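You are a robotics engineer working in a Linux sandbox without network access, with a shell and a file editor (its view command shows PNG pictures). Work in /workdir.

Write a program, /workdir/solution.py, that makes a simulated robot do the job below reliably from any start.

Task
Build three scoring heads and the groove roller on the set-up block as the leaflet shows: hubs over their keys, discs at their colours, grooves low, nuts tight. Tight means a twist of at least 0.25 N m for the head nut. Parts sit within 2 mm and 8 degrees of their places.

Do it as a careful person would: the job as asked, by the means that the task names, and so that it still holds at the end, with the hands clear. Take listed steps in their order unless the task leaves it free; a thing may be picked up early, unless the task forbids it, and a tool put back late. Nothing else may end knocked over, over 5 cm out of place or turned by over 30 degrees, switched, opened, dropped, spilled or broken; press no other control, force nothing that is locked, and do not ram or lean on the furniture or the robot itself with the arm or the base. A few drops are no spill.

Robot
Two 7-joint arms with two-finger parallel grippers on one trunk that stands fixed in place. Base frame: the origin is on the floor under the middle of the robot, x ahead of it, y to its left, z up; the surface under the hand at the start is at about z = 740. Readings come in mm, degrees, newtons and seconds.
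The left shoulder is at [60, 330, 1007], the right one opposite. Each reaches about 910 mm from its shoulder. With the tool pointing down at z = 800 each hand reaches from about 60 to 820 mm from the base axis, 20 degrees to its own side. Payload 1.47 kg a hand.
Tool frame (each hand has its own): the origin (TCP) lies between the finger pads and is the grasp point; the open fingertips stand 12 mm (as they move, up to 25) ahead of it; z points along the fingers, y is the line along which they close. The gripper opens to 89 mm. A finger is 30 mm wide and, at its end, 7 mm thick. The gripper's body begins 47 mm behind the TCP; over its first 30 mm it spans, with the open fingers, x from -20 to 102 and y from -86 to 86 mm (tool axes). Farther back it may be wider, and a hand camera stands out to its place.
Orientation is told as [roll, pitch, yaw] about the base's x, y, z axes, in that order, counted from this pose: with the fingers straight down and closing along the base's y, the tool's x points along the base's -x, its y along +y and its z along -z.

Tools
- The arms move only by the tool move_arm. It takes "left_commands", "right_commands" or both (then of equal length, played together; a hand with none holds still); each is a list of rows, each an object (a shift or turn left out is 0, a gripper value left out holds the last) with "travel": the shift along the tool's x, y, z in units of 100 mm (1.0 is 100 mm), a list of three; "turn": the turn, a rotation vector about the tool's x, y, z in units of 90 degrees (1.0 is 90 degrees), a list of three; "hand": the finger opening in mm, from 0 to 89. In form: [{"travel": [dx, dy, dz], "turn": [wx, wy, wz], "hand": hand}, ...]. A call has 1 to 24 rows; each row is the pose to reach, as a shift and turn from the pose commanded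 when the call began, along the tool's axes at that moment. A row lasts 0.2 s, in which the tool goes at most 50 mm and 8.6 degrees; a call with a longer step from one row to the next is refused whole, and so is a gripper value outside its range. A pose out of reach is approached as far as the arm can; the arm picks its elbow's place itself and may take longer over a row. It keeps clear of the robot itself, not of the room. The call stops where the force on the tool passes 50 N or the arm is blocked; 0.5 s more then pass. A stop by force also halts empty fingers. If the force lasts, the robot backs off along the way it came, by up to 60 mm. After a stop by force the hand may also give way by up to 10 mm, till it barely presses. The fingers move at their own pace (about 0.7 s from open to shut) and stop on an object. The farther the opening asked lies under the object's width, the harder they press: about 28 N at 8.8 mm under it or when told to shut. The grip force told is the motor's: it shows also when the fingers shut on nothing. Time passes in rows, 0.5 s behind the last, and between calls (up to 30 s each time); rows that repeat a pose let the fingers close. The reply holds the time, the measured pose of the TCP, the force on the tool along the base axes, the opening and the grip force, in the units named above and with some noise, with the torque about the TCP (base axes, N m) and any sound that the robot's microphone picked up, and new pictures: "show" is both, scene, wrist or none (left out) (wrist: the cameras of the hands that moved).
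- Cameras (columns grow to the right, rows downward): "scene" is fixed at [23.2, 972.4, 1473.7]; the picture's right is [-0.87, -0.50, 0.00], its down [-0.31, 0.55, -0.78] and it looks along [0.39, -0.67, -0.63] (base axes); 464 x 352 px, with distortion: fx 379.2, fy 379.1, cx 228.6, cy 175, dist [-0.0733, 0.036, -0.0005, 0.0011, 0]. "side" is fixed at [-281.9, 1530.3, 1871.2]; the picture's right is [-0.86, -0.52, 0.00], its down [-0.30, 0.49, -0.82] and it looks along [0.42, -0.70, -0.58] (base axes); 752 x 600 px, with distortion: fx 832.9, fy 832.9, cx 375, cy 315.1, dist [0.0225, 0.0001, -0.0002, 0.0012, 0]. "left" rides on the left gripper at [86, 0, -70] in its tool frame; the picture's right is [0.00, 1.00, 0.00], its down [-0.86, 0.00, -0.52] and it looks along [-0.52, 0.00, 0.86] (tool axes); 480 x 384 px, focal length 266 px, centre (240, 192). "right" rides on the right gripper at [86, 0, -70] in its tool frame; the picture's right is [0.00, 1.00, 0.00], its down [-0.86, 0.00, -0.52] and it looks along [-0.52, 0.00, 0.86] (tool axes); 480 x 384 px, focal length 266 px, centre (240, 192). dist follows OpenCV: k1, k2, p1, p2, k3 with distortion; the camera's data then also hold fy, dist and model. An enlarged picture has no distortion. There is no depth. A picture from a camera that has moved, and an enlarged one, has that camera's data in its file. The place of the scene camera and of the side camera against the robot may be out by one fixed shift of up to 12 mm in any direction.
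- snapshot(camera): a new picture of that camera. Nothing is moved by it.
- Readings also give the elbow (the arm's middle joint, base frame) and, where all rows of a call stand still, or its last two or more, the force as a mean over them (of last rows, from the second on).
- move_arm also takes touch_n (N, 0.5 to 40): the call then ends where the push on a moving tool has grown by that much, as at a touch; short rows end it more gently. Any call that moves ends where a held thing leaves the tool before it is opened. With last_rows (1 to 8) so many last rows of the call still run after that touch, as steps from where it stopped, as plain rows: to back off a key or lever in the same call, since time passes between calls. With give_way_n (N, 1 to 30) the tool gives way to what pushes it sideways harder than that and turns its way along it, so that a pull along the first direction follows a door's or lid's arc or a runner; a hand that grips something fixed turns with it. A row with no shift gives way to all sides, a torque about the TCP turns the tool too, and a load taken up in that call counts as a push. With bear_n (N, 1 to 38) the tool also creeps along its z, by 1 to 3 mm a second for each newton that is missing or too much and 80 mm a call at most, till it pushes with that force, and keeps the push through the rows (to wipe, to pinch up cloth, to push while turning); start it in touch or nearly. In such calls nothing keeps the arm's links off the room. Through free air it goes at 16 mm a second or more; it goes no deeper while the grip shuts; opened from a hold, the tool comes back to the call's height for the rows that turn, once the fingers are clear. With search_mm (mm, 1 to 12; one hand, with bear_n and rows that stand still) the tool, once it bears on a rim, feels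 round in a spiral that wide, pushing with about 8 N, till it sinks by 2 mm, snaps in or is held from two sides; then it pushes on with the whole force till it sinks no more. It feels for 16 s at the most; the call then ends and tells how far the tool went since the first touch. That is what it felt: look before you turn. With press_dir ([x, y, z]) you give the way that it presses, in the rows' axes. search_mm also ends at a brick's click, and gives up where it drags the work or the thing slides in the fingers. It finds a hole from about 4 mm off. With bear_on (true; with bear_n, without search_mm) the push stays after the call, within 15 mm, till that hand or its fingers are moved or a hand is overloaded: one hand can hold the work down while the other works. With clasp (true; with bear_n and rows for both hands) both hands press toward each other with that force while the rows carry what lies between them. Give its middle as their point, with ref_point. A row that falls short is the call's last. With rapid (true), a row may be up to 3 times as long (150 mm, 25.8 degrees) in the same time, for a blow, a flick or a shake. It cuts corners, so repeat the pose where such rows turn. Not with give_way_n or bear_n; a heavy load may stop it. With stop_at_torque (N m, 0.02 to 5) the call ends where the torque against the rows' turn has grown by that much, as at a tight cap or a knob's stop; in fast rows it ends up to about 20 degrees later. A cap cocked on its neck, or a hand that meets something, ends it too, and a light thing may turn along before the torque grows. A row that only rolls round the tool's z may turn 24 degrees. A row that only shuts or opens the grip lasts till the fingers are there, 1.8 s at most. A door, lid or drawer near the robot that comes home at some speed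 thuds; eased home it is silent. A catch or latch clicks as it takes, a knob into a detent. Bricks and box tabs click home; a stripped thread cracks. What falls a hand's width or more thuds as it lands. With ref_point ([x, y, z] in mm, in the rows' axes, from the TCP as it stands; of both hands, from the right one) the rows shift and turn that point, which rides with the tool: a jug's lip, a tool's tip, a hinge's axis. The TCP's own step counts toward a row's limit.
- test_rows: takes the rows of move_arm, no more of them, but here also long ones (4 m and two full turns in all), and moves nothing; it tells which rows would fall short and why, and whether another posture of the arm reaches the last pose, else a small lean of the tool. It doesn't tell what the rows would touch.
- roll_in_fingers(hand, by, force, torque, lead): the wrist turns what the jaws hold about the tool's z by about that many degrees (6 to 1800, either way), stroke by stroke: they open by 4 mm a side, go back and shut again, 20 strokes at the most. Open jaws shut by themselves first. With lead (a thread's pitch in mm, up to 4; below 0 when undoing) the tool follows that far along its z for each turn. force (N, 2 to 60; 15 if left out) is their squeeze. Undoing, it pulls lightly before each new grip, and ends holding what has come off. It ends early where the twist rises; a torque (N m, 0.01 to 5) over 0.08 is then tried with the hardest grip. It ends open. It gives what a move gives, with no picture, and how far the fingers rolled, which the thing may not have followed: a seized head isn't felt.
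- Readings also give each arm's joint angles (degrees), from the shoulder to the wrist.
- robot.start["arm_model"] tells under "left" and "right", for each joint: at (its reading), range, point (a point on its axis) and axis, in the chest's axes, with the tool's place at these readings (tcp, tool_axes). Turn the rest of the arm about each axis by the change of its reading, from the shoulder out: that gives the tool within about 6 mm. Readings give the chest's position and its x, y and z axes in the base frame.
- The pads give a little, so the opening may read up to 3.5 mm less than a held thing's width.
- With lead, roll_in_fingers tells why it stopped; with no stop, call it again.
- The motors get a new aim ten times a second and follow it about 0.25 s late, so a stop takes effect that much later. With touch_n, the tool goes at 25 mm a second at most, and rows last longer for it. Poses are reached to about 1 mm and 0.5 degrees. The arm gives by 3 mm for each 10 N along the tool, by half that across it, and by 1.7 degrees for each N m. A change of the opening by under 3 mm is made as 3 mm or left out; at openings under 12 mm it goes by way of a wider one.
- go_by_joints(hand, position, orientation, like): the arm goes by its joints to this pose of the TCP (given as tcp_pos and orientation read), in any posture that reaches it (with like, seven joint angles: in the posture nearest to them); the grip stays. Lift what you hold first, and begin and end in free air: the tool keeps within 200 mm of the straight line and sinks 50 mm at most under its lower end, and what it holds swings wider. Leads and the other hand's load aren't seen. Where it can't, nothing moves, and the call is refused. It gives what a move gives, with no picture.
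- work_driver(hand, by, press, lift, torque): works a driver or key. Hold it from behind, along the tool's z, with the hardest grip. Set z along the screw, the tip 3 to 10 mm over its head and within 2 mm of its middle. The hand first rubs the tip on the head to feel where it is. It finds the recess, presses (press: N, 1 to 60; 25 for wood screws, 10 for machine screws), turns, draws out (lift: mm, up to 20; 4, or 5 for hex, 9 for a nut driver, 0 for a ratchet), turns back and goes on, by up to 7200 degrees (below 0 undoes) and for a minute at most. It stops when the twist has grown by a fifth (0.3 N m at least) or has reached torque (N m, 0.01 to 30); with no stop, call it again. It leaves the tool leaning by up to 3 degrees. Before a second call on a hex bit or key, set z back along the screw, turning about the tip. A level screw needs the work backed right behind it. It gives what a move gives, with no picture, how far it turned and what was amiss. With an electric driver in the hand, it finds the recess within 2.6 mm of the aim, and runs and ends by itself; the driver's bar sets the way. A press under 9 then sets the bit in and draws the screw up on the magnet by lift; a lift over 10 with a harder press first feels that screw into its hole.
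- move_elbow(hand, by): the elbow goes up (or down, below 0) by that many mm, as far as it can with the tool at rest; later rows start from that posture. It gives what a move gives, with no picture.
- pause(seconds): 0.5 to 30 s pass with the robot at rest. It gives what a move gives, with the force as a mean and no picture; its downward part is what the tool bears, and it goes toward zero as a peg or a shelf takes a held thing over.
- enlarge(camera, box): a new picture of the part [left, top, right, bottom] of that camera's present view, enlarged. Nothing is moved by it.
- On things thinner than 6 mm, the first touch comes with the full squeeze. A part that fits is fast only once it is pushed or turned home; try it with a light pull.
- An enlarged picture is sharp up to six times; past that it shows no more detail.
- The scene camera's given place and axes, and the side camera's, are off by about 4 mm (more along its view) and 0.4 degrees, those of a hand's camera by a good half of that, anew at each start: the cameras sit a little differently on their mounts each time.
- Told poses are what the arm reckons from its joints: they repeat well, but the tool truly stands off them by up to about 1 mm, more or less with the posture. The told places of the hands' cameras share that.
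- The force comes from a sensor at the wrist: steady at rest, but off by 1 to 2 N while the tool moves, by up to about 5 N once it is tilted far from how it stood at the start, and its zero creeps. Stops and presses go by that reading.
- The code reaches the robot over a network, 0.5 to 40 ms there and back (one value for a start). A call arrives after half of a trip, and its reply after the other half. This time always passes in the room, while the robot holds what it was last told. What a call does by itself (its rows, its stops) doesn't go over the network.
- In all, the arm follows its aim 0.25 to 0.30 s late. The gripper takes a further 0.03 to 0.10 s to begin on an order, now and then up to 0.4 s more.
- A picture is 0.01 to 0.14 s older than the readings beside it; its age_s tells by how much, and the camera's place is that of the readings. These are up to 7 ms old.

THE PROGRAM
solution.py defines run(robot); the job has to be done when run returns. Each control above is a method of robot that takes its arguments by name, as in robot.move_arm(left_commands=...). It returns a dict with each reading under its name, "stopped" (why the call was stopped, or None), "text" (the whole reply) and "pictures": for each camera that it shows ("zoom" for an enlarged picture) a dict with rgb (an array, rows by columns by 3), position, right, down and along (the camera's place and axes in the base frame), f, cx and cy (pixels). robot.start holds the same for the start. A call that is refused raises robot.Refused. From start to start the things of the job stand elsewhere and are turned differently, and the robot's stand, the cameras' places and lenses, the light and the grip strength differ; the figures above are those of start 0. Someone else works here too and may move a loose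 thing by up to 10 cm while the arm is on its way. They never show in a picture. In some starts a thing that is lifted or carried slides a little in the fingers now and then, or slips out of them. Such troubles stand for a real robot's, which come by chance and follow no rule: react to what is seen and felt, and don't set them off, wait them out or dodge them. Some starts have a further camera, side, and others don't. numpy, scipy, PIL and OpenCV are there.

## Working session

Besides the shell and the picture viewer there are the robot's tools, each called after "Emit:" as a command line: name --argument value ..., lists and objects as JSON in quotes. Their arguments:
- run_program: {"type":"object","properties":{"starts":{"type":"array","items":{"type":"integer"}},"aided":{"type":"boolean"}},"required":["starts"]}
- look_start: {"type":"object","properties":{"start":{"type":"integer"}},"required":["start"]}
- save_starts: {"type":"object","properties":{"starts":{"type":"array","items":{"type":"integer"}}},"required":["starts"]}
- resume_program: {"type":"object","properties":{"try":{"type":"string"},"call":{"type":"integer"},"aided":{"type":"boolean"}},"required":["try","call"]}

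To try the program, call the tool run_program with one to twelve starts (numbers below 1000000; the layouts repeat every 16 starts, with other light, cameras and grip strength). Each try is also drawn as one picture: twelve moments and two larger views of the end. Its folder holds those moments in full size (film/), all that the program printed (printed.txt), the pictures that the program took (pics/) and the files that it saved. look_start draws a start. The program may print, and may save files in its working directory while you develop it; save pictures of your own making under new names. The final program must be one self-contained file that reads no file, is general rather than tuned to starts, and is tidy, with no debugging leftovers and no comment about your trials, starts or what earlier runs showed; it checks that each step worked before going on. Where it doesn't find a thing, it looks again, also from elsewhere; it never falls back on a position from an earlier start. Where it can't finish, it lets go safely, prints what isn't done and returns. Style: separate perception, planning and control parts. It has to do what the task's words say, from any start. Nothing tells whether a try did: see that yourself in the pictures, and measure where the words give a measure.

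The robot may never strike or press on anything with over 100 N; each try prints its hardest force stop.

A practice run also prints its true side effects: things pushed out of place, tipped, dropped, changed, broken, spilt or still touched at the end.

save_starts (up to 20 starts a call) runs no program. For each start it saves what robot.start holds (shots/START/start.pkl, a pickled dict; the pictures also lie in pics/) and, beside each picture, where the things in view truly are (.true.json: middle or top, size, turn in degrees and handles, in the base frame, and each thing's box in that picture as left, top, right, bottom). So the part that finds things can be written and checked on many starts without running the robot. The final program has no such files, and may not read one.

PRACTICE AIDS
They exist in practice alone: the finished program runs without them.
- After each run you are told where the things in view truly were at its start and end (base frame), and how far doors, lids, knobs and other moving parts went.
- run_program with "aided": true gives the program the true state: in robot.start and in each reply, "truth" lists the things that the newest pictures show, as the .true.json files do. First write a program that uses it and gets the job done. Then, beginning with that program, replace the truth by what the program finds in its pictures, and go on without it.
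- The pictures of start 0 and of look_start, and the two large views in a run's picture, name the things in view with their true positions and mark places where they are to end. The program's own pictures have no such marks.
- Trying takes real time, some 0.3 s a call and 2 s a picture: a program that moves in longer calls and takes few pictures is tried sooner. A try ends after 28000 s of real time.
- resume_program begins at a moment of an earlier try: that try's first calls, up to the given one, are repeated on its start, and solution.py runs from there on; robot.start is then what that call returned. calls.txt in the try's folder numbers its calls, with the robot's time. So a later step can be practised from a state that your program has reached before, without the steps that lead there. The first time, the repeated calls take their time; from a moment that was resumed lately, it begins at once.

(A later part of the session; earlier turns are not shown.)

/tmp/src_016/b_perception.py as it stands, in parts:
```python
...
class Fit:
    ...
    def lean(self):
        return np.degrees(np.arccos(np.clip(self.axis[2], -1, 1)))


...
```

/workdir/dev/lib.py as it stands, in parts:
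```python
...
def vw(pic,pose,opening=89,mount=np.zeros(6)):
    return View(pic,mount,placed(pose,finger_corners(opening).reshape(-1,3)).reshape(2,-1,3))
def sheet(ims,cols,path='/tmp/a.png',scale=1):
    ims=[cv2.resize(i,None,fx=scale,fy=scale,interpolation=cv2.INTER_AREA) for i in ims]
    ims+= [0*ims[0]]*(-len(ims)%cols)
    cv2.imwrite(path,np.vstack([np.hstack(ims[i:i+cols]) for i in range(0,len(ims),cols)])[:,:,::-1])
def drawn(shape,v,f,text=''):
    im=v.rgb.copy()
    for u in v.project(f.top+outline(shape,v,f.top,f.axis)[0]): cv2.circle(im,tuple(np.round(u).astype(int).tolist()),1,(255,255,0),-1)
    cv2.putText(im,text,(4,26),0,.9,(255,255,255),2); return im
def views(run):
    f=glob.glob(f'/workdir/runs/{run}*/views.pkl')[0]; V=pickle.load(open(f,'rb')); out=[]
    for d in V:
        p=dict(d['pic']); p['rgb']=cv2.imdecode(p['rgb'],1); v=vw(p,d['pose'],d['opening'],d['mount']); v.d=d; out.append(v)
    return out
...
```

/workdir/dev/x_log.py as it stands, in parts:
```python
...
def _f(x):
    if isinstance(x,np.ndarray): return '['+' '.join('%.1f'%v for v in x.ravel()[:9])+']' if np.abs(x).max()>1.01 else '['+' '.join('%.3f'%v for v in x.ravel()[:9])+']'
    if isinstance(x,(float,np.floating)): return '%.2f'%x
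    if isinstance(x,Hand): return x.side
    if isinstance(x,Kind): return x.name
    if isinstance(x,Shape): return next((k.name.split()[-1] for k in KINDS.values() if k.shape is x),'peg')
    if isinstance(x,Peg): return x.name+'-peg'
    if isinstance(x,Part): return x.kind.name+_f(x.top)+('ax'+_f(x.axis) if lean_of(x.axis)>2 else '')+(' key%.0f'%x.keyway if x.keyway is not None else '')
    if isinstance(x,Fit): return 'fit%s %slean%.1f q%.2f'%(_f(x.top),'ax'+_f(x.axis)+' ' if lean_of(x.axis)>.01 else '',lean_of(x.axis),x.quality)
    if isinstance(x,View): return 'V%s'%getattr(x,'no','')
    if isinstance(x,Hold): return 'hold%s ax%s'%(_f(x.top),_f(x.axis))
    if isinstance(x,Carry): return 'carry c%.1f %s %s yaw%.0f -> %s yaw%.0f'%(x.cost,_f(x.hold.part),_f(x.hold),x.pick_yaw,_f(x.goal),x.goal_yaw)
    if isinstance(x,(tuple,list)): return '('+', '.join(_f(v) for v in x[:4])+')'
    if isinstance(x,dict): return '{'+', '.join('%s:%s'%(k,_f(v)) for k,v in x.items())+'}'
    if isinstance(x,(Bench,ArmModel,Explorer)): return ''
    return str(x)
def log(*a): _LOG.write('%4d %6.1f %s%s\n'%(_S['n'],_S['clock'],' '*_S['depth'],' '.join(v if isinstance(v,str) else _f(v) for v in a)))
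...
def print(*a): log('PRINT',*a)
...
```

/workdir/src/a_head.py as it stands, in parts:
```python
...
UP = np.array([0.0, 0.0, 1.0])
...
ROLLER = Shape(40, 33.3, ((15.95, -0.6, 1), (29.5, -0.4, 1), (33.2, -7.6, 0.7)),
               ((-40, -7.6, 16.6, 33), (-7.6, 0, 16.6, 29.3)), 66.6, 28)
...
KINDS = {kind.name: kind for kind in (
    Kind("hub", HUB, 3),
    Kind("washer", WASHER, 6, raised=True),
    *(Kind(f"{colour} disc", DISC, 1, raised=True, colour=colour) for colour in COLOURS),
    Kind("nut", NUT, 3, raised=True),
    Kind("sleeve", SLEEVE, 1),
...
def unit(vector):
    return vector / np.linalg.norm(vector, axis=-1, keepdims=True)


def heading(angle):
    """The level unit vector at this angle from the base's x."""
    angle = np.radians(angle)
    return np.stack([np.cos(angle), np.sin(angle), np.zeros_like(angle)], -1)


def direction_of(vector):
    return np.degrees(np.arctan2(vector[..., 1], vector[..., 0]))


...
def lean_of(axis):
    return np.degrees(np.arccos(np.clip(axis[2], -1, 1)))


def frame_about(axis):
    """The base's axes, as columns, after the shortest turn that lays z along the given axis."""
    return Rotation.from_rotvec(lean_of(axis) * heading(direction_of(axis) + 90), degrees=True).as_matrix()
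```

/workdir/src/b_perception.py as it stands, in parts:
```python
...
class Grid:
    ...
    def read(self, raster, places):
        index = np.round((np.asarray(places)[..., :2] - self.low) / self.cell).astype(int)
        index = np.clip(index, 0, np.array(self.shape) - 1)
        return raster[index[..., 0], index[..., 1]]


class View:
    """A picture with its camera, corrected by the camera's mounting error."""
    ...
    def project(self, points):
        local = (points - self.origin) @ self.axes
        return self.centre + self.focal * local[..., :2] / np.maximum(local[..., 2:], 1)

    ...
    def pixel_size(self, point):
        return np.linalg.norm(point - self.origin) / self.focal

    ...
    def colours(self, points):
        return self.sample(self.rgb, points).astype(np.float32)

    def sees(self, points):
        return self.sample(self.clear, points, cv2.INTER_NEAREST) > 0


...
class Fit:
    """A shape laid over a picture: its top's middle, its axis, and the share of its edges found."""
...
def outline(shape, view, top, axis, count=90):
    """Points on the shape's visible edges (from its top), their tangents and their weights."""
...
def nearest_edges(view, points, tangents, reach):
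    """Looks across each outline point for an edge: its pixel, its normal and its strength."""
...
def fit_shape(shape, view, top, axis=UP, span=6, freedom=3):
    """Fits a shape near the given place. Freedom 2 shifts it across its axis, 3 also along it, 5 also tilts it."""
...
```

View /tmp/a.png

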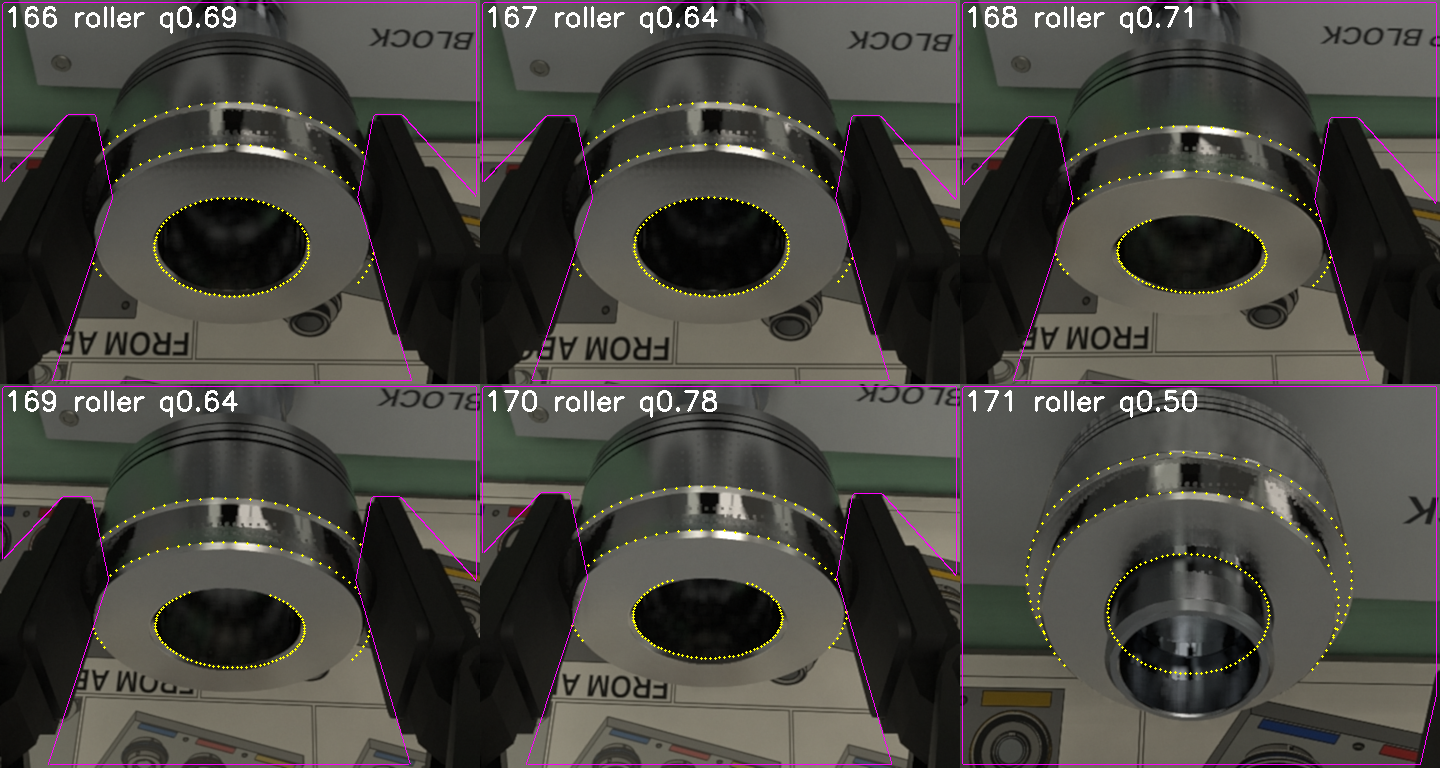

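```bash
cd /workdir; sed -n 553,600p runs/017_start20/log.txt | cut -c1-200; for r in 016_start2 017_start16 017_start19 017_start22; do echo == $r; awk '/>fit +roller/,/>fit +collar/' runs/$r/log.txt | awk '/>slide_on/,0' | grep -E "lower|sight|settle|measure_hold" | cut -c1-190; done
```

```text
 509 1071.5   sight  left roller [517.0 -57.7 779.7] [0.000 0.000 1.000] 4 = (V164, fit[516.9 -57.9 779.3] lean0.0 q0.61) 
 509 1071.5   note  roller[517.0 -57.7 779.7] V164 fit[516.9 -57.9 779.3] lean0.0 q0.61 = None 
 510 1072.8   set_opening left 56.60 = None pose[516.9 -57.0 770.9 0.0 0.0 4.4] F[1.2 -0.7 -0.8] M-0.04 open66.7
 511 1073.8   lower left -8 4 20 = -2.30 pose[516.4 -57.6 776.6 0.1 0.1 4.4] F[0.6 0.0 -8.9] M0.00 open66.7
 511 1073.8  >slide_on  left tall-peg 2.75
 514 1081.5   sight  left roller [690.5 73.8 870.5] [0.001 0.005 1.000] = (V165, fit[689.9 73.3 870.9] ax[0.014 0.012 1.000] lean1.0 q0.69) 
 514 1081.5   measure_hold  left = True hold[1.0 -0.5 -9.3] ax[-0.013 0.006 -1.000]
 516 1083.4   settle left [691.7 72.8 852.5 0.3 -0.7 2.8] = None miss[-0.165 0.284 0.632 -0.047 0.223 0.246]
 517 1086.4     ~move_arm stopped in row 12 (left hand): TOUCH, as far along as the tool got
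 517 1086.4   lower left 58.64 1.50 5 = 44.54 pose[691.2 72.9 839.0 0.3 -0.5 3.0] F[-0.1 0.0 -7.0] M0.00 open66.7
 519 1093.4   lower left 44.54 1.50 10 = 4.14 pose[691.6 73.2 798.6 0.1 -0.5 3.0] F[-3.6 1.7 -1.0] M-0.01 open66.7
 521 1097.1   sight  left roller [690.7 71.8 861.5] [0.004 0.001 1.000] = (V166, fit[690.1 71.9 861.8] ax[-0.009 -0.001 1.000] lean0.5 q0.69) 
 521 1097.1   measure_hold  left = True hold[1.6 -0.4 -9.6] ax[0.000 0.004 -1.000]
 523 1099.0   settle left [692.1 72.7 852.2 0.2 0.0 2.8] = None miss[-0.245 -0.111 0.605 0.053 -0.419 -0.354]
 525 1108.0     ~move_arm stopped in row 20 (left hand): TOUCH, as far along as the tool got
 525 1108.0   lower left 58.59 1.50 5 = 4.89 pose[691.8 73.0 799.1 0.3 -0.4 2.4] F[0.0 0.4 -6.3] M-0.01 open66.7
 526 1109.3   lower left 4.89 1.50 10 = 4.79 pose[691.8 72.9 799.0 0.1 -0.4 2.4] F[-3.0 2.0 -0.2] M-0.01 open66.7
 528 1113.0   sight  left roller [690.0 72.2 860.1] [-0.007 -0.001 1.000] = (V167, fit[689.5 72.5 860.4] ax[-0.007 -0.001 1.000] lean0.4 q0.64) 
 528 1113.0   measure_hold  left = True hold[2.2 -0.1 -9.9] ax[0.000 0.004 -1.000]
 532 1116.8   settle left [693.7 72.4 851.9 0.2 0.0 2.8] = None miss[-0.496 -0.138 -0.566 0.553 -0.019 -0.354]
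 533 1119.2     ~move_arm stopped in row 10 (left hand): TOUCH, as far along as the tool got
 533 1119.2   lower left 57.43 1.50 5 = 48.03 pose[692.8 72.5 841.9 0.8 -0.1 2.4] F[-0.1 0.4 -6.5] M0.01 open66.7
 534 1120.9     ~move_arm stopped in row 6 (left hand): TOUCH, as far along as the tool got
 534 1120.9   lower left 48.03 1.50 10 = 47.73 pose[692.7 72.6 841.6 0.8 0.0 2.4] F[-0.3 0.5 -5.9] M0.01 open66.7
 536 1122.4   sight  left roller [690.7 72.2 865.5] [0.000 -0.010 1.000] = (V168, fit[694.5 72.3 864.3] ax[0.114 -0.033 0.993] lean6.8 q0.71) 
 536 1122.4   measure_hold  left = True hold[-1.6 -0.2 -8.7] ax[-0.112 -0.024 -0.993]
 537 1123.5   settle left [689.0 72.2 853.0 -1.4 -6.4 2.8] = None miss[0.047 -0.158 0.110 -0.009 0.033 -0.054]
 539 1130.0     ~move_arm stopped in row 7 (left hand): TOUCH, as far along as the tool got
 539 1130.0   lower left 58.11 1.50 5 = 20.21 pose[689.5 72.4 815.2 -1.1 -6.3 2.6] F[0.5 1.8 -8.3] M-0.01 open66.7
 540 1133.8     ~move_arm stopped in row 14 (left hand): TOUCH, as far along as the tool got
 540 1133.8   lower left 20.21 1.50 10 = 4.81 pose[689.3 72.4 799.8 -1.1 -6.5 2.8] F[0.0 1.4 -6.5] M0.00 open66.7
 542 1137.5   sight  left roller [689.6 71.5 865.4] [-0.003 0.003 1.000] = (V169, fit[689.6 71.4 863.5] ax[-0.003 0.003 1.000] lean0.3 q0.64) 
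 542 1137.5   measure_hold  left = True hold[-1.4 -0.3 -6.8] ax[-0.112 -0.024 -0.993]
 546 1141.2   settle left [689.9 73.3 854.9 -1.4 -6.4 2.8] = None miss[0.572 0.505 -0.693 -0.109 0.033 0.046]
 548 1150.3     ~move_arm stopped in row 19 (left hand): TOUCH, as far along as the tool got
 548 1150.3   lower left 57.31 1.50 5 = 4.61 pose[690.5 73.5 801.5 -1.4 -6.4 2.8] F[0.6 -0.2 -6.3] M-0.01 open66.7
 549 1151.6   lower left 4.61 1.50 10 = 4.61 pose[690.5 73.4 801.5 -1.2 -6.4 2.8] F[-2.1 0.9 0.9] M0.00 open66.7
 551 1155.4   sight  left roller [691.4 73.6 860.9] [0.002 0.002 1.000] = (V170, fit[691.5 73.1 858.9] ax[-0.006 0.020 1.000] lean1.2 q0.78) 
 551 1155.4   measure_hold  left = True hold[-1.2 -0.7 -4.8] ax[-0.105 -0.006 -0.994]
 555 1159.1   settle left [689.8 71.8 856.9 -0.3 -6.0 2.8] = None miss[-0.019 0.470 -0.067 0.028 -0.088 -0.054]
 557 1167.9   lower left 57.93 1.50 5 = 2.53 pose[690.1 72.4 801.4 -0.4 -6.3 2.7] F[1.5 0.7 -3.6] M0.00 open66.7
 557 1167.9  >let_go  left [690.5 72.2 805.8]
 558 1170.1   set_opening left 78.60 = None pose[689.9 72.4 801.4 -0.3 -6.1 2.7] F[0.700 0.500 -0.500] M-0.01 open78.4
 560 1171.6   sight  left roller [690.5 72.2 805.8] [0.000 0.000 1.000] 4 = (V171, fit[690.7 71.5 806.2] lean0.0 q0.50) 
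 560 1171.6   note  roller[690.5 72.2 805.8] V171 fit[690.7 71.5 806.2] lean0.0 q0.50 = None 
 560 1171.6 >fit  collar tall-peg
 560 1171.6  plan_carry   collar[819.8 -167.1 752.4] ([690.5 72.2 818.5]) (0, -8, -15, 10) tall-peg = None 
 560 1171.6  >bring_nearer  collar[819.8 -167.1 752.4] tall-peg
== 016_start2
 480 1047.5   sight  left roller [690.6 24.2 868.2] [0.000 0.000 1.000] = (V137, fit[689.7 24.2 868.5] ax[0.005 0.004 1.000] lean0.4 q0.72) 
 480 1047.5   measure_hold  left = None hold[-0.1 0.0 -9.3] ax[-0.003 -0.005 -1.000]
 482 1049.7   settle left [691.1 23.2 852.3 -0.3 -0.2 -0.9] = None miss[-0.250 0.075 0.652 0.100 0.200 -0.081]
 484 1059.1   lower left 58.65 1.50 5 = 3.05 pose[691.5 23.2 797.4 -0.2 -0.1 -1.0] F[-0.9 0.1 -4.8] M0.00 open66.8
 487 1062.1  sight  left roller [691.1 23.3 805.6] = (V138, fit[691.8 23.8 806.2] lean0.0 q0.56) 
== 017_start16
 388  884.7   sight  left roller [642.2 173.2 870.8] [0.001 0.002 1.000] = (V127, fit[642.2 173.6 870.4] ax[0.001 0.002 1.000] lean0.1 q0.78) 
 388  884.7   measure_hold  left = True hold[-0.9 0.4 -4.9] ax[-0.255 0.000 -0.967]
 392  888.6   settle left [640.8 172.7 857.0 0.0 -14.8 9.9] = None miss[0.221 -0.258 0.342 0.200 -0.100 -0.070]
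 394  898.0   lower left 58.34 1.50 5 = 2.84 pose[640.8 172.5 801.8 0.1 -14.9 9.8] F[0.1 -0.3 -4.8] M0.00 open66.7
 397  900.9   sight  left roller [640.3 173.0 805.9] [0.000 0.000 1.000] 4 = (V128, fit[641.0 172.9 806.3] lean0.0 q0.52) 
== 017_start19
 411  948.6   sight  left roller [591.5 172.1 872.1] [-0.001 -0.002 1.000] = (V131, fit[590.3 171.4 872.2] ax[-0.001 -0.002 1.000] lean0.1 q0.66) 
 411  948.6   measure_hold  left = True hold[0.7 -0.5 -8.7] ax[-0.002 -0.000 -1.000]
 415  952.6   settle left [591.6 172.5 853.8 -0.0 -0.1 8.4] = None miss[0.533 -0.324 -0.052 0.100 0.000 -0.133]
 417  961.9   lower left 57.95 1.50 5 = 3.75 pose[591.8 172.2 799.5 0.1 0.0 8.2] F[-0.1 -1.1 -5.9] M0.01 open66.9
 418  963.0   lower left 3.75 1.50 10 = 3.65 pose[591.9 172.3 799.4 -0.1 0.0 8.2] F[-2.7 0.0 -0.1] M0.00 open66.9
 420  966.8   sight  left roller [590.9 171.1 862.2] [0.002 -0.001 1.000] = (V132, fit[590.4 170.9 861.7] ax[0.002 -0.001 1.000] lean0.1 q0.68) 
 420  966.8   measure_hold  left = True hold[1.2 -0.6 -8.2] ax[-0.002 -0.000 -1.000]
 424  970.9   settle left [592.1 172.7 854.2 -0.0 -0.1 8.4] = None miss[-0.554 -0.488 0.353 -0.200 -0.400 -0.133]
 426  980.0   lower left 58.35 1.50 5 = 3.25 pose[591.8 172.2 799.5 -0.3 -0.5 8.2] F[-0.1 -1.3 -6.0] M0.02 open66.9
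 429  983.0   sight  left roller [590.9 171.9 806.4] [0.000 0.000 1.000] 4 = (V133, fit[591.4 171.8 807.1] lean0.0 q0.48) 
== 017_start22
 490 1047.0   sight  left roller [640.0 72.7 870.4] [0.004 -0.002 1.000] = (V155, fit[643.3 73.6 871.7] ax[0.015 0.001 1.000] lean0.9 q0.71) 
 490 1047.0   measure_hold  left = True hold[-4.3 0.9 -5.1] ax[-0.276 0.002 -0.961]
 491 1048.2   settle left [638.2 72.5 855.3 0.1 -16.1 1.2] = None miss[0.061 -0.338 0.350 0.082 -0.050 0.030]
 492 1051.2   lower left 58.35 1.50 5 = 44.65 pose[638.9 72.5 842.0 0.3 -16.2 1.2] F[-0.5 -0.2 -7.6] M0.06 open66.9
 494 1058.2   lower left 44.66 1.50 10 = 4.26 pose[639.0 72.2 801.6 0.1 -16.3 1.2] F[-1.1 1.3 -0.8] M0.04 open66.3
 496 1062.0   sight  left roller [640.8 73.2 861.4] [-0.001 -0.001 1.000] = (V156, fit[639.3 72.4 860.4] ax[-0.021 0.008 1.000] lean1.3 q0.70) 
 496 1062.0   measure_hold  left = True hold[-2.5 0.1 -4.5] ax[-0.257 0.012 -0.966]
 499 1064.8   settle left [639.6 73.3 856.5 0.7 -14.9 1.2] = None miss[0.251 -0.045 0.542 0.293 0.312 0.330]
 501 1071.5   lower left 58.54 1.50 5 = 21.34 pose[639.5 73.2 819.8 1.0 -14.6 1.5] F[-2.3 -0.9 -7.8] M0.03 open66.3
 502 1075.0   lower left 21.34 1.50 10 = 4.64 pose[639.9 72.9 803.1 0.8 -14.8 1.6] F[-6.7 1.3 0.0] M0.02 open66.3
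 504 1078.7   sight  left roller [641.4 73.2 861.2] [0.004 -0.005 1.000] = (V157, fit[642.0 73.8 859.5] ax[0.004 -0.005 1.000] lean0.4 q0.80) 
 504 1078.7   measure_hold  left = True hold[-2.7 0.7 -2.7] ax[-0.257 0.012 -0.966]
 508 1082.5   settle left [640.0 72.8 858.2 0.7 -14.9 1.2] = None miss[-0.206 0.325 0.536 -0.207 0.012 0.230]
 510 1091.7   lower left 58.53 1.50 5 = 2.93 pose[639.9 73.2 803.1 0.5 -15.0 1.4] F[-3.0 -0.7 -6.1] M0.04 open66.3
 513 1094.5   sight  left roller [640.9 73.4 805.5] [0.000 0.000 1.000] 4 = (V158, fit[641.6 74.0 806.8] lean0.0 q0.56) 
```

```bash
cd /workdir; cat dev/meas.py; cat dev/fit0.py | head -50; ls /tmp/*.py
```

```text
import numpy as np, cv2, pickle
from scipy.optimize import minimize
from scipy.ndimage import map_coordinates, maximum_filter
V=pickle.load(open('runs/005_start0/views.pkl','rb'))
def proj(pic,P):
    d=np.asarray(P,float)-pic['position']; z=d@pic['along']
    return np.stack([pic['cx']+pic['f']*(d@pic['right'])/z-.5, pic['cy']+pic['f']*(d@pic['down'])/z-.5],-1)
def grads(pic,s):
    im=cv2.GaussianBlur(np.sqrt(pic['rgb'].astype(np.float32))*16,(0,0),s)
    return cv2.Sobel(im,cv2.CV_32F,1,0)/8*s,cv2.Sobel(im,cv2.CV_32F,0,1)/8*s
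T=np.linspace(0,2*np.pi,180,endpoint=False); U=np.stack([np.cos(T),np.sin(T),0*T],1)
def score(pic,g,c,r):
    uv=proj(pic,np.asarray(c)+r*U); t=np.roll(uv,1,0)-np.roll(uv,-1,0); t/=np.linalg.norm(t,axis=1)[:,None]
    m=uv.astype(np.float32)[None]
    gx=cv2.remap(g[0],m,None,cv2.INTER_LINEAR)[0]; gy=cv2.remap(g[1],m,None,cv2.INTER_LINEAR)[0]
    e=np.linalg.norm(gx*t[:,1:2]-gy*t[:,0:1],axis=1)
    return np.mean(e/(e+8))
if __name__=='__main__':
  spec=dict(peg=([548,222,774],10.5),tall=([630,181,802],10.5),disc=([619,445,759],17),washer=([521,439,761],17),sleeve=([437,140,806],13),hub=([403,60,768],13),nut=([563,6,765],17),hub2=([470,-59,768],13),roller=([656,-142,780],16.5),collar=([695,-237,753],21))
  tiles=[];ov=[]
  for k,(c,r) in spec.items():
    ps=V[k]; 
    G=[grads(p,4) for p in ps]
    best=max(((sum(score(p,g,np.add(c,[dx,dy,dz]),r) for p,g in zip(ps,G)),dx,dy,dz) for dx in np.arange(-6,7,1.) for dy in np.arange(-6,7,1.) for dz in np.arange(-5,6,1.)))
    x=np.r_[np.add(c,best[1:]),r]
    for s in (3,1.2):
        G=[grads(p,s) for p in ps]
        x=minimize(lambda x:-sum(score(p,g,x[:3],x[3]) for p,g in zip(ps,G)),x,method='Nelder-Mead',options=dict(initial_simplex=np.vstack([x,x+.3*np.eye(4)]))).x
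    print(k,x.round(2))
    rs=np.arange(8,37,.1); zs=np.arange(2,-68 if k in('sleeve','tall') else -42 if k=='roller' else -30 if k in ('hub','hub2','peg') else -15,-.2)
    M=np.array([[sum(score(p,g,x[:3]+[0,0,z],rr) for p,g in zip(ps,G)) for rr in rs] for z in zs])
    pk=np.argwhere((M==maximum_filter(M,(7,7))))
    pk=sorted(pk,key=lambda i:-M[tuple(i)])[:12]
    print('   ',' '.join('(r%.1f z%.1f %.2f)'%(rs[j],zs[i],M[i,j]) for i,j in pk))
    for p in ps:
        im=p['rgb'].copy()
        for u in proj(p,x[:3]+x[3]*U)[::3]: cv2.circle(im,tuple(np.round(u).astype(int)),1,(255,255,0),-1)
        ov.append(cv2.resize(im,(320,256),interpolation=cv2.INTER_AREA))
  cv2.imwrite('/tmp/a.png',np.vstack([np.hstack(ov[i:i+6]) for i in range(0,30,6)])[:,:,::-1])
import numpy as np, cv2
from scipy.spatial.transform import Rotation as Rot
from scipy.optimize import least_squares
UP=np.array([0,0,1.])
# circles (radius, height below top, weight), body: (low, high, r_in, r_out)
SH=dict(
 peg=dict(c=[(10.7,0,1),(12.7,-2,1)],b=[(-25,-2,0,12.7),(-2,0,0,10.7)]),
 hub=dict(c=[(12.85,0,1),(15.15,0,.5),(16.65,-1.5,.5),(25.2,-18.4,.7)],b=[(-28,-18,12.85,25.0),(-18,-1.5,12.85,16.65),(-1.5,0,12.85,15.15)]),
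 washer=dict(c=[(16.85,0,1),(32.35,0,1),(32.35,-3.6,.7),(16.85,-3.6,.7)],b=[(-3.6,0,16.85,32.35)]),
 disc=dict(c=[(16.85,0,1),(34.5,-1.1,1)],b=[(-2.3,0,16.85,33)]),
 nut=dict(c=[(16.85,0,1),(25.35,-.5,1)],b=[(-8,0,16.85,24.9)]),
 sleeve=dict(c=[(12.85,0,1),(14.5,0,.5),(15.7,-1.2,.7),(19.5,-54,.5)],b=[(-66,-54,12.85,19.3),(-54,-1.2,12.85,15.7),(-1.2,0,12.85,14.5)]),
 roller=dict(c=[(15.95,-.6,1),(29.5,-.3,1),(33.1,-7.6,.7)],b=[(-40,-7.6,16.6,33),(-7.6,0,16.6,29.3)]),
 collar=dict(c=[(15.95,-.5,1),(21,-.5,1),(21,-12.2,.7),(15.95,-12.2,.7)],b=[(-12.7,0,16.5,20.5)]),
)
class Pic:
    def __init__(s,d):
        s.rgb=d['rgb']; s.c=np.array(d['position'],float)
        s.A=Rot.from_matrix(np.stack([d['right'],d['down'],d['along']],1)).as_matrix()
        s.f=d['f']; s.o=np.array([d['cx']-.5,d['cy']-.5]); s.im={}
    def proj(s,P):
        q=(P-s.c)@s.A
        return s.o+s.f*q[...,:2]/q[...,2:]
    def blur(s,sg):
        if sg not in s.im: s.im[sg]=cv2.GaussianBlur(16*np.sqrt(s.rgb.astype(np.float32)),(0,0),sg)
        return s.im[sg]
def frame(axis):
    a=np.cross([0,1.,0],axis); a/=np.linalg.norm(a); return np.stack([a,np.cross(axis,a),axis],1)
def outline(sh,pic,top,axis,n=90):
    F=frame(axis); t=np.linspace(0,2*np.pi,n,endpoint=False)
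    P=np.concatenate([np.stack([r*np.cos(t),r*np.sin(t),0*t+h],1) for r,h,w in sh['c']])
    T=np.concatenate([np.stack([-np.sin(t),np.cos(t),0*t],1) for _ in sh['c']])
    W=np.concatenate([0*t+w for r,h,w in sh['c']])
    d=(pic.c-top)@F-P; d/=np.linalg.norm(d,axis=1)[:,None]
    S=P[:,None]+d[:,None]*np.r_[.5,1,np.arange(1.5,90,1.5)][:,None]
    r=np.hypot(S[...,0],S[...,1]); hid=np.zeros(len(P),bool)
    for lo,hi,ri,ro in sh['b']: hid|=((S[...,2]>lo)&(S[...,2]<hi)&(r>ri+.05)&(r<ro-.05)).any(1)
    uv=pic.proj(top+P@F.T); h,w=pic.rgb.shape[:2]
    ok=~hid&(uv>3).all(1)&(uv[:,0]<w-4)&(uv[:,1]<h-4)
    return P[ok],T[ok],W[ok]
def edges(pic,P,T,reach,sg):
    uv=pic.proj(P); t=pic.proj(P+.1*T)-uv; t/=np.linalg.norm(t,axis=1)[:,None]; n=np.stack([t[:,1],-t[:,0]],1)
    k=np.arange(-reach-1.5,reach+1.6,.5); im=pic.blur(sg)
    prof=sum(cv2.remap(im,((uv+a*t)[:,None]+n[:,None]*k[:,None]).astype(np.float32),None,cv2.INTER_LINEAR,borderMode=cv2.BORDER_REPLICATE) for a in(-3,-1,1,3))/4
    g=np.linalg.norm(prof[:,4:]-prof[:,:-4],axis=2)/2; k=k[2:-2]
    pk=(g[:,1:-1]>=g[:,2:])&(g[:,1:-1]>g[:,:-2])
    sc=pk*g[:,1:-1]/(g[:,1:-1]+4)*np.exp(-.5*(k[1:-1]/reach)**2)
    i=sc.argmax(1)+1; j=np.arange(len(i)); a,b,c=g[j,i-1],g[j,i],g[j,i+1]
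    off=k[i]+.5*np.clip(.5*(a-c)/np.minimum(a-2*b+c,-1e-6),-1,1)
    return uv+n*off[:,None],n,np.where(sc.max(1)>0,b**2/(b**2+4),0)
/tmp/e1.py
/tmp/e2.py
/tmp/e3.py
/tmp/e4.py
/tmp/e5.py
/tmp/k.py
/tmp/sol_017.py
/tmp/t.py
/tmp/t1.py
/tmp/t10.py
/tmp/t11.py
/tmp/t2.py
/tmp/t3.py
/tmp/t4.py
/tmp/t5.py
/tmp/t6.py
/tmp/t7.py
/tmp/t8.py
/tmp/t9.py
```

```bash
cd /workdir; cat > /tmp/r1.py <<'E'
exec(open('/workdir/dev/lib.py').read())
import re
ims=[]
for run,nos in (('017_start20',[158,159,165]),('017_start16',[127]),('017_start19',[131]),('017_start22',[155])):
    V=views(run)
    for n in nos: ims.append(cv2.resize(np.clip(255*(V[n].rgb/255.)**.7,0,255).astype(np.uint8),None,fx=1.2,fy=1.2,interpolation=cv2.INTER_CUBIC))
sheet(ims,3)
E
python3 /tmp/r1.py
```

```text
(no output)
```

View /tmp/a.png

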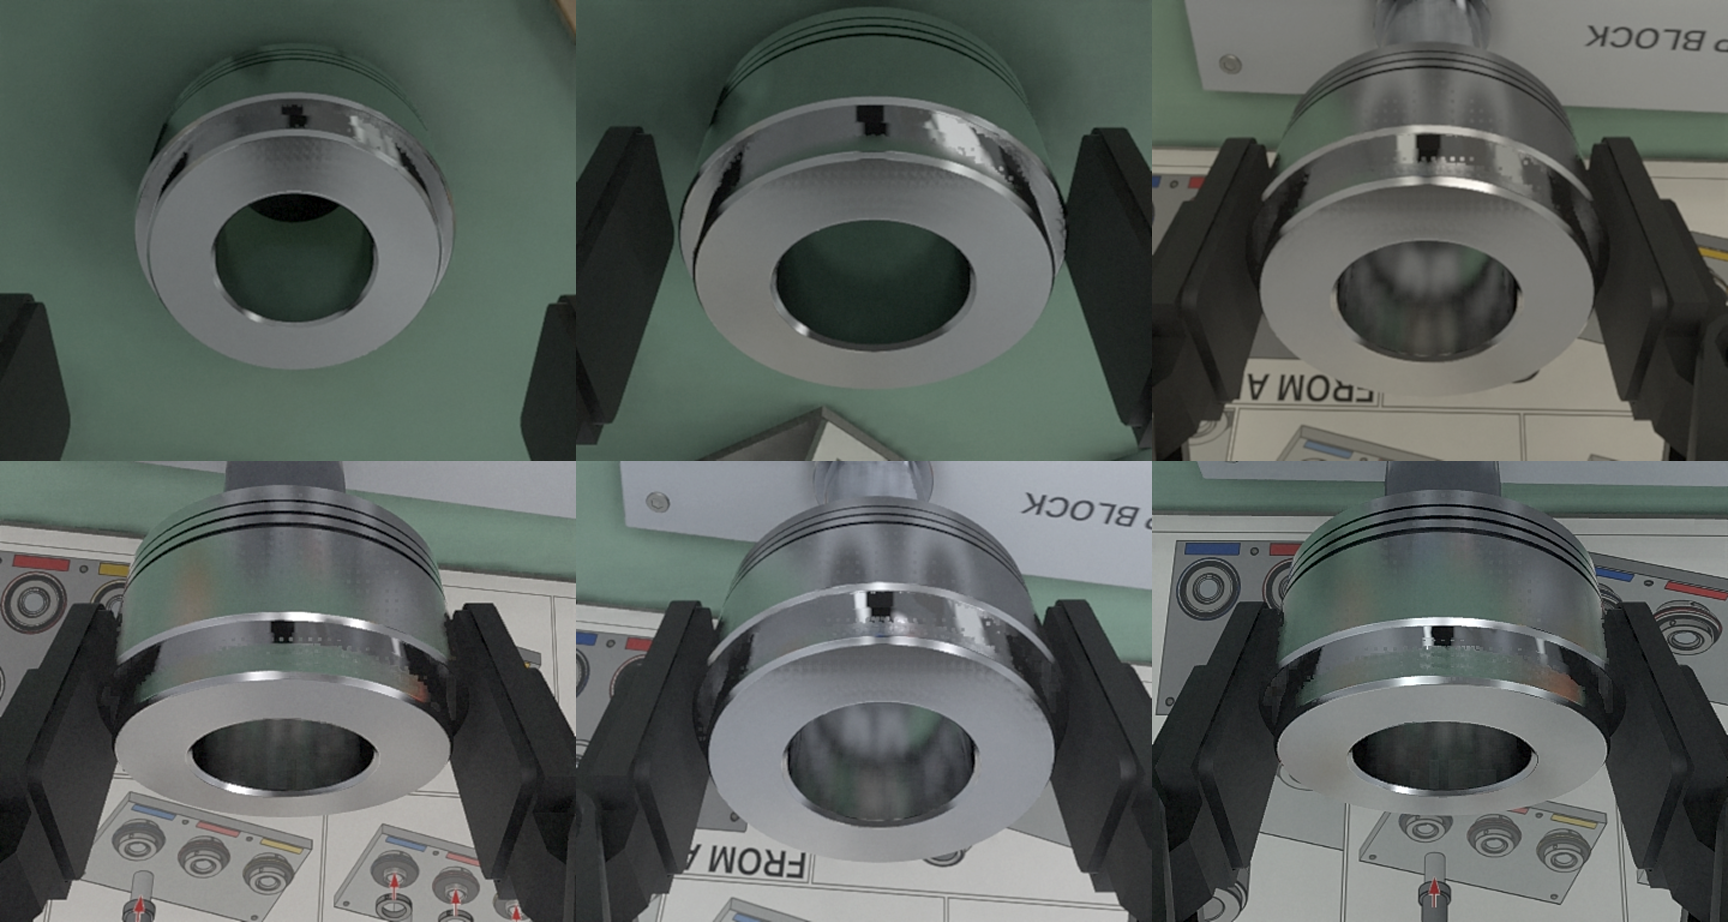

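```bash
cd /workdir; cat > /tmp/r2.py <<'E'
exec(open('/workdir/dev/lib.py').read())
import re,dataclasses
S=[]
for run in ('016_start2/','017_start16','017_start19','017_start20','017_start22'):
    run=run.rstrip('/'); d=f'runs/{run}/'
    V=[]
    for x in pickle.load(open(d+'views.pkl','rb')):
        V.append(x)
    L=open(d+'log.txt').read()
    for m in re.finditer(r'sight +\w+ roller .*\(V(\d+), fit\[(.*?)\] (?:ax\[(.*?)\] )?lean(\S+) q([\d.]+)',L):
        x=V[int(m[1])]; p=dict(x['pic']); p['rgb']=cv2.imdecode(p['rgb'],1); v=vw(p,x['pose'],x['opening'],x['mount'])
        top=np.array(m[2].split(),float)
        if float(m[5])>.55 and float(m[4])<3 and not 800<top[2]<810: S.append((run+':'+m[1],v,top,unit(np.array(m[3].split(),float)) if m[3] else UP,x['opening']<70))
pickle.dump([(n,dict(rgb=v.rgb,focal=v.focal,centre=v.centre,origin=v.origin,axes=v.axes,clear=v.clear,_smoothed={}),t,a,h) for n,v,t,a,h in S],open('/tmp/roller.pkl','wb'))
print(len(S),sum(s[4] for s in S))
E
python3 /tmp/r2.py
cat > /tmp/r3.py <<'E'
exec(open('/workdir/dev/lib.py').read())
import dataclasses
S=[]
for n,d,t,a,h in pickle.load(open('/tmp/roller.pkl','rb')):
    v=View.__new__(View); v.__dict__.update(d); S.append([n,v,t,a,h])
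def mk(E):
    (ri,_),(rb,hb),(ro,_),(rc,hc),(rs,hs),(rB,hB)=E[:6]
    sol=((-40,hB,rb,rB-.02),(hB,hs,rb,rs),(hs,hc,rb,rc),(hc,0,ri,ro))
    return dataclasses.replace(ROLLER,edges=tuple((r,h,1) for r,h in E),solids=sol)
if __name__=='__main__':
  E=[(16.75,0),(15.95,-.8),(28.9,0),(29.7,-.8),(32.5,-7),(33.3,-7.8)]
  for it in range(6):
    sh=mk(E)
    for s in S:
        f=fit_shape(sh,s[1],s[2],s[3],span=1 if it==0 else 0,freedom=5 if s[4] else 3); s[2],s[3]=f.top,f.axis; s.append(f.quality)
    new=[]
    for k,(r,h) in enumerate(E):
        one=dataclasses.replace(sh,edges=((r,h,1),)); J=[];M=[];W=[]
        for n,v,t,a,*_ in S:
            p,tg,w=outline(one,v,t,a)
            if len(p)<5: continue
            px=v.pixel_size(t); found,nn,st=nearest_edges(v,t+p,tg,max(.35/px,2))
            rad=unit(p-np.outer(p@a,a)); m0=((v.project(t+p)-found)*nn).sum(1)*px
            J.append(np.stack([(((v.project(t+p+.01*d)-found)*nn).sum(1)*px-m0)/.01 for d in (rad,a)],1)); M.append(m0); W.append(st)
        J,M,W=map(np.concatenate,(J,M,W)); free=[0] if h==0 else [1] if k==5 else [0,1]
        x=least_squares(lambda x:(M+J[:,free]@x)*W,np.zeros(len(free)),loss='cauchy',f_scale=.1).x; d=np.zeros(2); d[free]=x
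        new.append((round(r+d[0],2),round(h+d[1],2)))
    E=new; print([tuple(map(float,e)) for e in E],np.mean([s[-1] for s in S]))
  hs=np.arange(-42,-22,.1); prof=[]
  for n,v,t,a,held,*_ in S:
    az=direction_of((v.origin-t))+np.arange(-40,41,2); P=t+(33.3*heading(az)[None]+hs[:,None,None]*UP)@frame_about(a).T
    if v.sees(P).mean()>.95: b=np.log(v.colours(P).sum(-1)+20).mean(1); prof.append(cv2.resize(np.clip(160+200*(b-np.median(b)),0,255).astype(np.uint8)[:,None],(20,800))); 
    print(n,held,t.round(1),'lean%.1f q%.2f'%(lean_of(a),_[-1]))
  im=np.hstack(prof+[np.zeros((800,60),np.uint8)])
  for h in range(-42,-22): cv2.putText(im,str(h),(im.shape[1]-55,int((h+42)*40)+5),0,.5,255)
  cv2.imwrite('/tmp/a.png',im)
E
python3 /tmp/r3.py
```

```text
29 13
[(16.81, 0.0), (15.97, -0.83), (28.85, 0.0), (29.68, -0.83), (32.78, -7.15), (33.3, -7.93)] 0.6530510822341049
[(16.8, 0.0), (15.96, -0.85), (28.81, 0.0), (29.65, -0.84), (33.0, -6.99), (33.3, -8.41)] 0.7301191949423663
[(16.79, 0.0), (15.96, -0.86), (28.8, 0.0), (29.63, -0.86), (33.01, -7.0), (33.3, -8.53)] 0.8002917849059955
[(16.79, 0.0), (15.96, -0.87), (28.79, 0.0), (29.62, -0.87), (33.0, -7.01), (33.3, -8.55)] 0.801532587946127
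[(16.78, 0.0), (15.96, -0.87), (28.79, 0.0), (29.62, -0.87), (33.0, -7.01), (33.3, -8.55)] 0.8030487025562023
[(16.78, 0.0), (15.96, -0.87), (28.78, 0.0), (29.61, -0.87), (33.0, -7.01), (33.3, -8.55)] 0.8027764306409328
016_start2:131 False [ 872.4 -210.5  780.5] lean0.0 q0.70
016_start2:132 False [ 872.3 -210.2  780.9] lean0.0 q0.69
016_start2:134 False [ 555.9 -119.7  780.7] lean0.0 q0.70
016_start2:135 False [ 557.3 -119.3  779.1] lean0.0 q0.81
016_start2:136 False [ 557.4 -119.5  779.6] lean0.0 q0.86
016_start2:137 True [690.9  24.3 867.9] lean0.1 q0.85
017_start16:125 False [ 656.3 -142.3  779.1] lean0.0 q0.75
017_start16:126 False [ 656.7 -142.3  779.5] lean0.0 q0.80
017_start16:127 True [643.7 173.9 870.1] lean0.2 q0.81
017_start19:129 False [616.2   7.4 780.4] lean0.0 q0.76
017_start19:130 False [616.5   7.6 780.5] lean0.0 q0.86
017_start19:131 True [591.1 171.6 871.9] lean0.3 q0.80
017_start19:132 True [591.3 171.2 861.4] lean0.4 q0.82
017_start20:158 False [ 692.8 -181.7  779.3] lean0.0 q0.77
017_start20:159 False [ 692.6 -181.5  779.7] lean0.0 q0.87
017_start20:160 True [518.3 -59.1 791.8] lean0.3 q0.88
017_start20:161 False [518.6 -57.9 779.5] lean0.0 q0.78
017_start20:163 False [517.7 -57.7 779.3] lean0.0 q0.79
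017_start20:164 False [517.5 -57.8 779.3] lean0.0 q0.86
017_start20:165 True [691.2  73.4 870.4] lean0.5 q0.79
017_start20:166 True [692.   72.  859.9] lean0.6 q0.84
017_start20:167 True [691.7  72.4 858.2] lean0.4 q0.85
017_start20:169 True [691.3  70.9 862.4] lean1.3 q0.84
017_start20:170 True [691.9  73.1 859.1] lean1.2 q0.84
017_start22:153 False [ 637.7 -193.3  779.2] lean0.0 q0.79
017_start22:154 False [ 637.9 -193.2  779.5] lean0.0 q0.81
017_start22:155 True [641.7  73.4 872.3] lean0.2 q0.78
017_start22:156 True [641.3  72.8 859.1] lean0.1 q0.80
017_start22:157 True [642.8  73.7 859.5] lean0.7 q0.81
```

View /tmp/a.png

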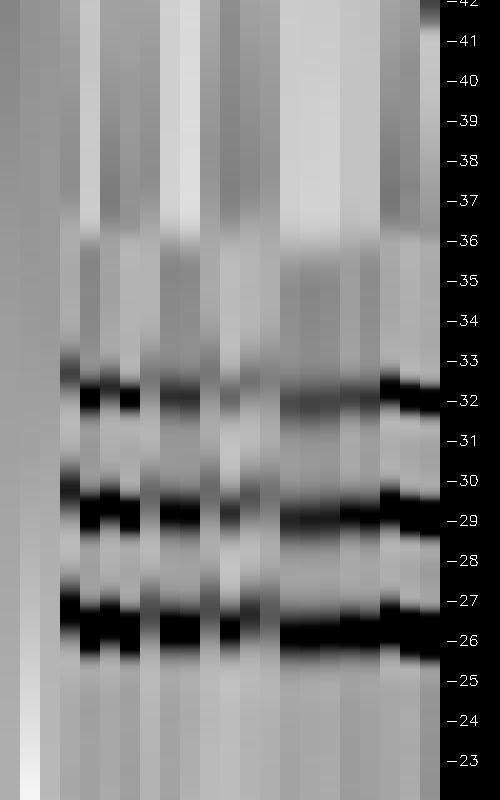

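```bash
cd /workdir; cat > /tmp/r2.py <<'E'
exec(open('/workdir/dev/lib.py').read())
import re,dataclasses,collections
S=collections.defaultdict(list)
for run in ('016_start2','017_start16','017_start19','017_start20','017_start22'):
    d=f'runs/{run}/'; V=pickle.load(open(d+'views.pkl','rb')); L=open(d+'log.txt').read()
    for m in re.finditer(r'sight +\w+ (\w+) .*\(V(\d+), fit\[(.*?)\] (?:ax\[(.*?)\] )?lean(\S+) q([\d.]+)',L):
        x=V[int(m[2])]; top=np.array(m[3].split(),float); sh=KINDS[m[1] if m[1]!='disc' else 'red disc'].shape
        S[m[1]].append((run+':'+m[2],x,top,unit(np.array(m[4].split(),float)) if m[4] else UP,x['opening']<sh.grip_width+3,float(m[6])))
for k,s in S.items():
    pickle.dump(s,open(f'/tmp/sight_{k}.pkl','wb'))
    for h in (0,1): q=[x[5] for x in s if x[4]==h]; print(k,h,len(q),np.percentile(q,[0,10,50,90]).round(2))
E
python3 /tmp/r2.py
cat > /tmp/r4.py <<'E'
exec(open('/workdir/dev/lib.py').read())
def load(k):
    out=[]
    for n,x,t,a,h,q in pickle.load(open(f'/tmp/sight_{k}.pkl','rb')):
        p=dict(x['pic']); p['rgb']=cv2.imdecode(p['rgb'],1); v=vw(p,x['pose'],x['opening'],x['mount']); v.d=x; out.append([n,v,t,a,h,q])
    return out
if __name__=='__main__':
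    ims=[]
    for k in ('sleeve','hub','collar'):
        S=[s for s in load(k) if s[4]]; S=[S[i] for i in np.linspace(0,len(S)-1,4).astype(int)]
        for n,v,t,a,h,q in S: ims.append(drawn(KINDS[k].shape,v,Fit(t,a,q),f'{n[4:]} {q}'))
    sheet(ims,4)
E
python3 /tmp/r4.py; python3 - <<'E'
import json
for s in range(16):
    o=[]
    for c in ('left','right','scene'):
        t=json.load(open(f'/workdir/shots/{s}/pics/000_{c}.true.json')); t=t.get('things',t)
        o+=[(k['name'],k['tilt']) for k in t if k.get('tilt',0)>1 or 'roller' in k['name']]
    print(s,set(o),end=' | ')
E
```

```text
hub 0 52 [0.07 0.69 0.79 0.85]
hub 1 20 [0.32 0.5  0.74 0.8 ]
washer 0 90 [0.63 0.66 0.75 0.82]
washer 1 30 [0.53 0.58 0.65 0.71]
disc 0 45 [0.63 0.71 0.97 0.98]
disc 1 15 [0.88 0.91 0.93 0.96]
nut 0 76 [0.71 0.76 0.83 0.92]
nut 1 21 [0.75 0.77 0.83 0.9 ]
sleeve 0 19 [0.13 0.69 0.74 0.87]
sleeve 1 6 [0.65 0.66 0.73 0.8 ]
roller 0 21 [0.48 0.52 0.64 0.68]
roller 1 15 [0.64 0.65 0.7  0.79]
collar 0 27 [0.8  0.83 0.87 0.91]
collar 1 9 [0.8  0.8  0.86 0.9 ]
0 {('groove roller', 0)} | 1 {('groove roller', 0)} | 2 {('groove roller', 0)} | 3 {('groove roller', 0)} | 4 {('groove roller', 0)} | 5 {('groove roller', 0)} | 6 {('groove roller', 0)} | 7 {('groove roller', 0)} | 8 {('groove roller', 0)} | 9 {('groove roller', 0)} | 10 {('groove roller', 0)} | 11 {('groove roller', 0)} | 12 {('groove roller', 0)} | 13 {('groove roller', 0)} | 14 {('groove roller', 0)} | 15 {('groove roller', 0)} | 
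```

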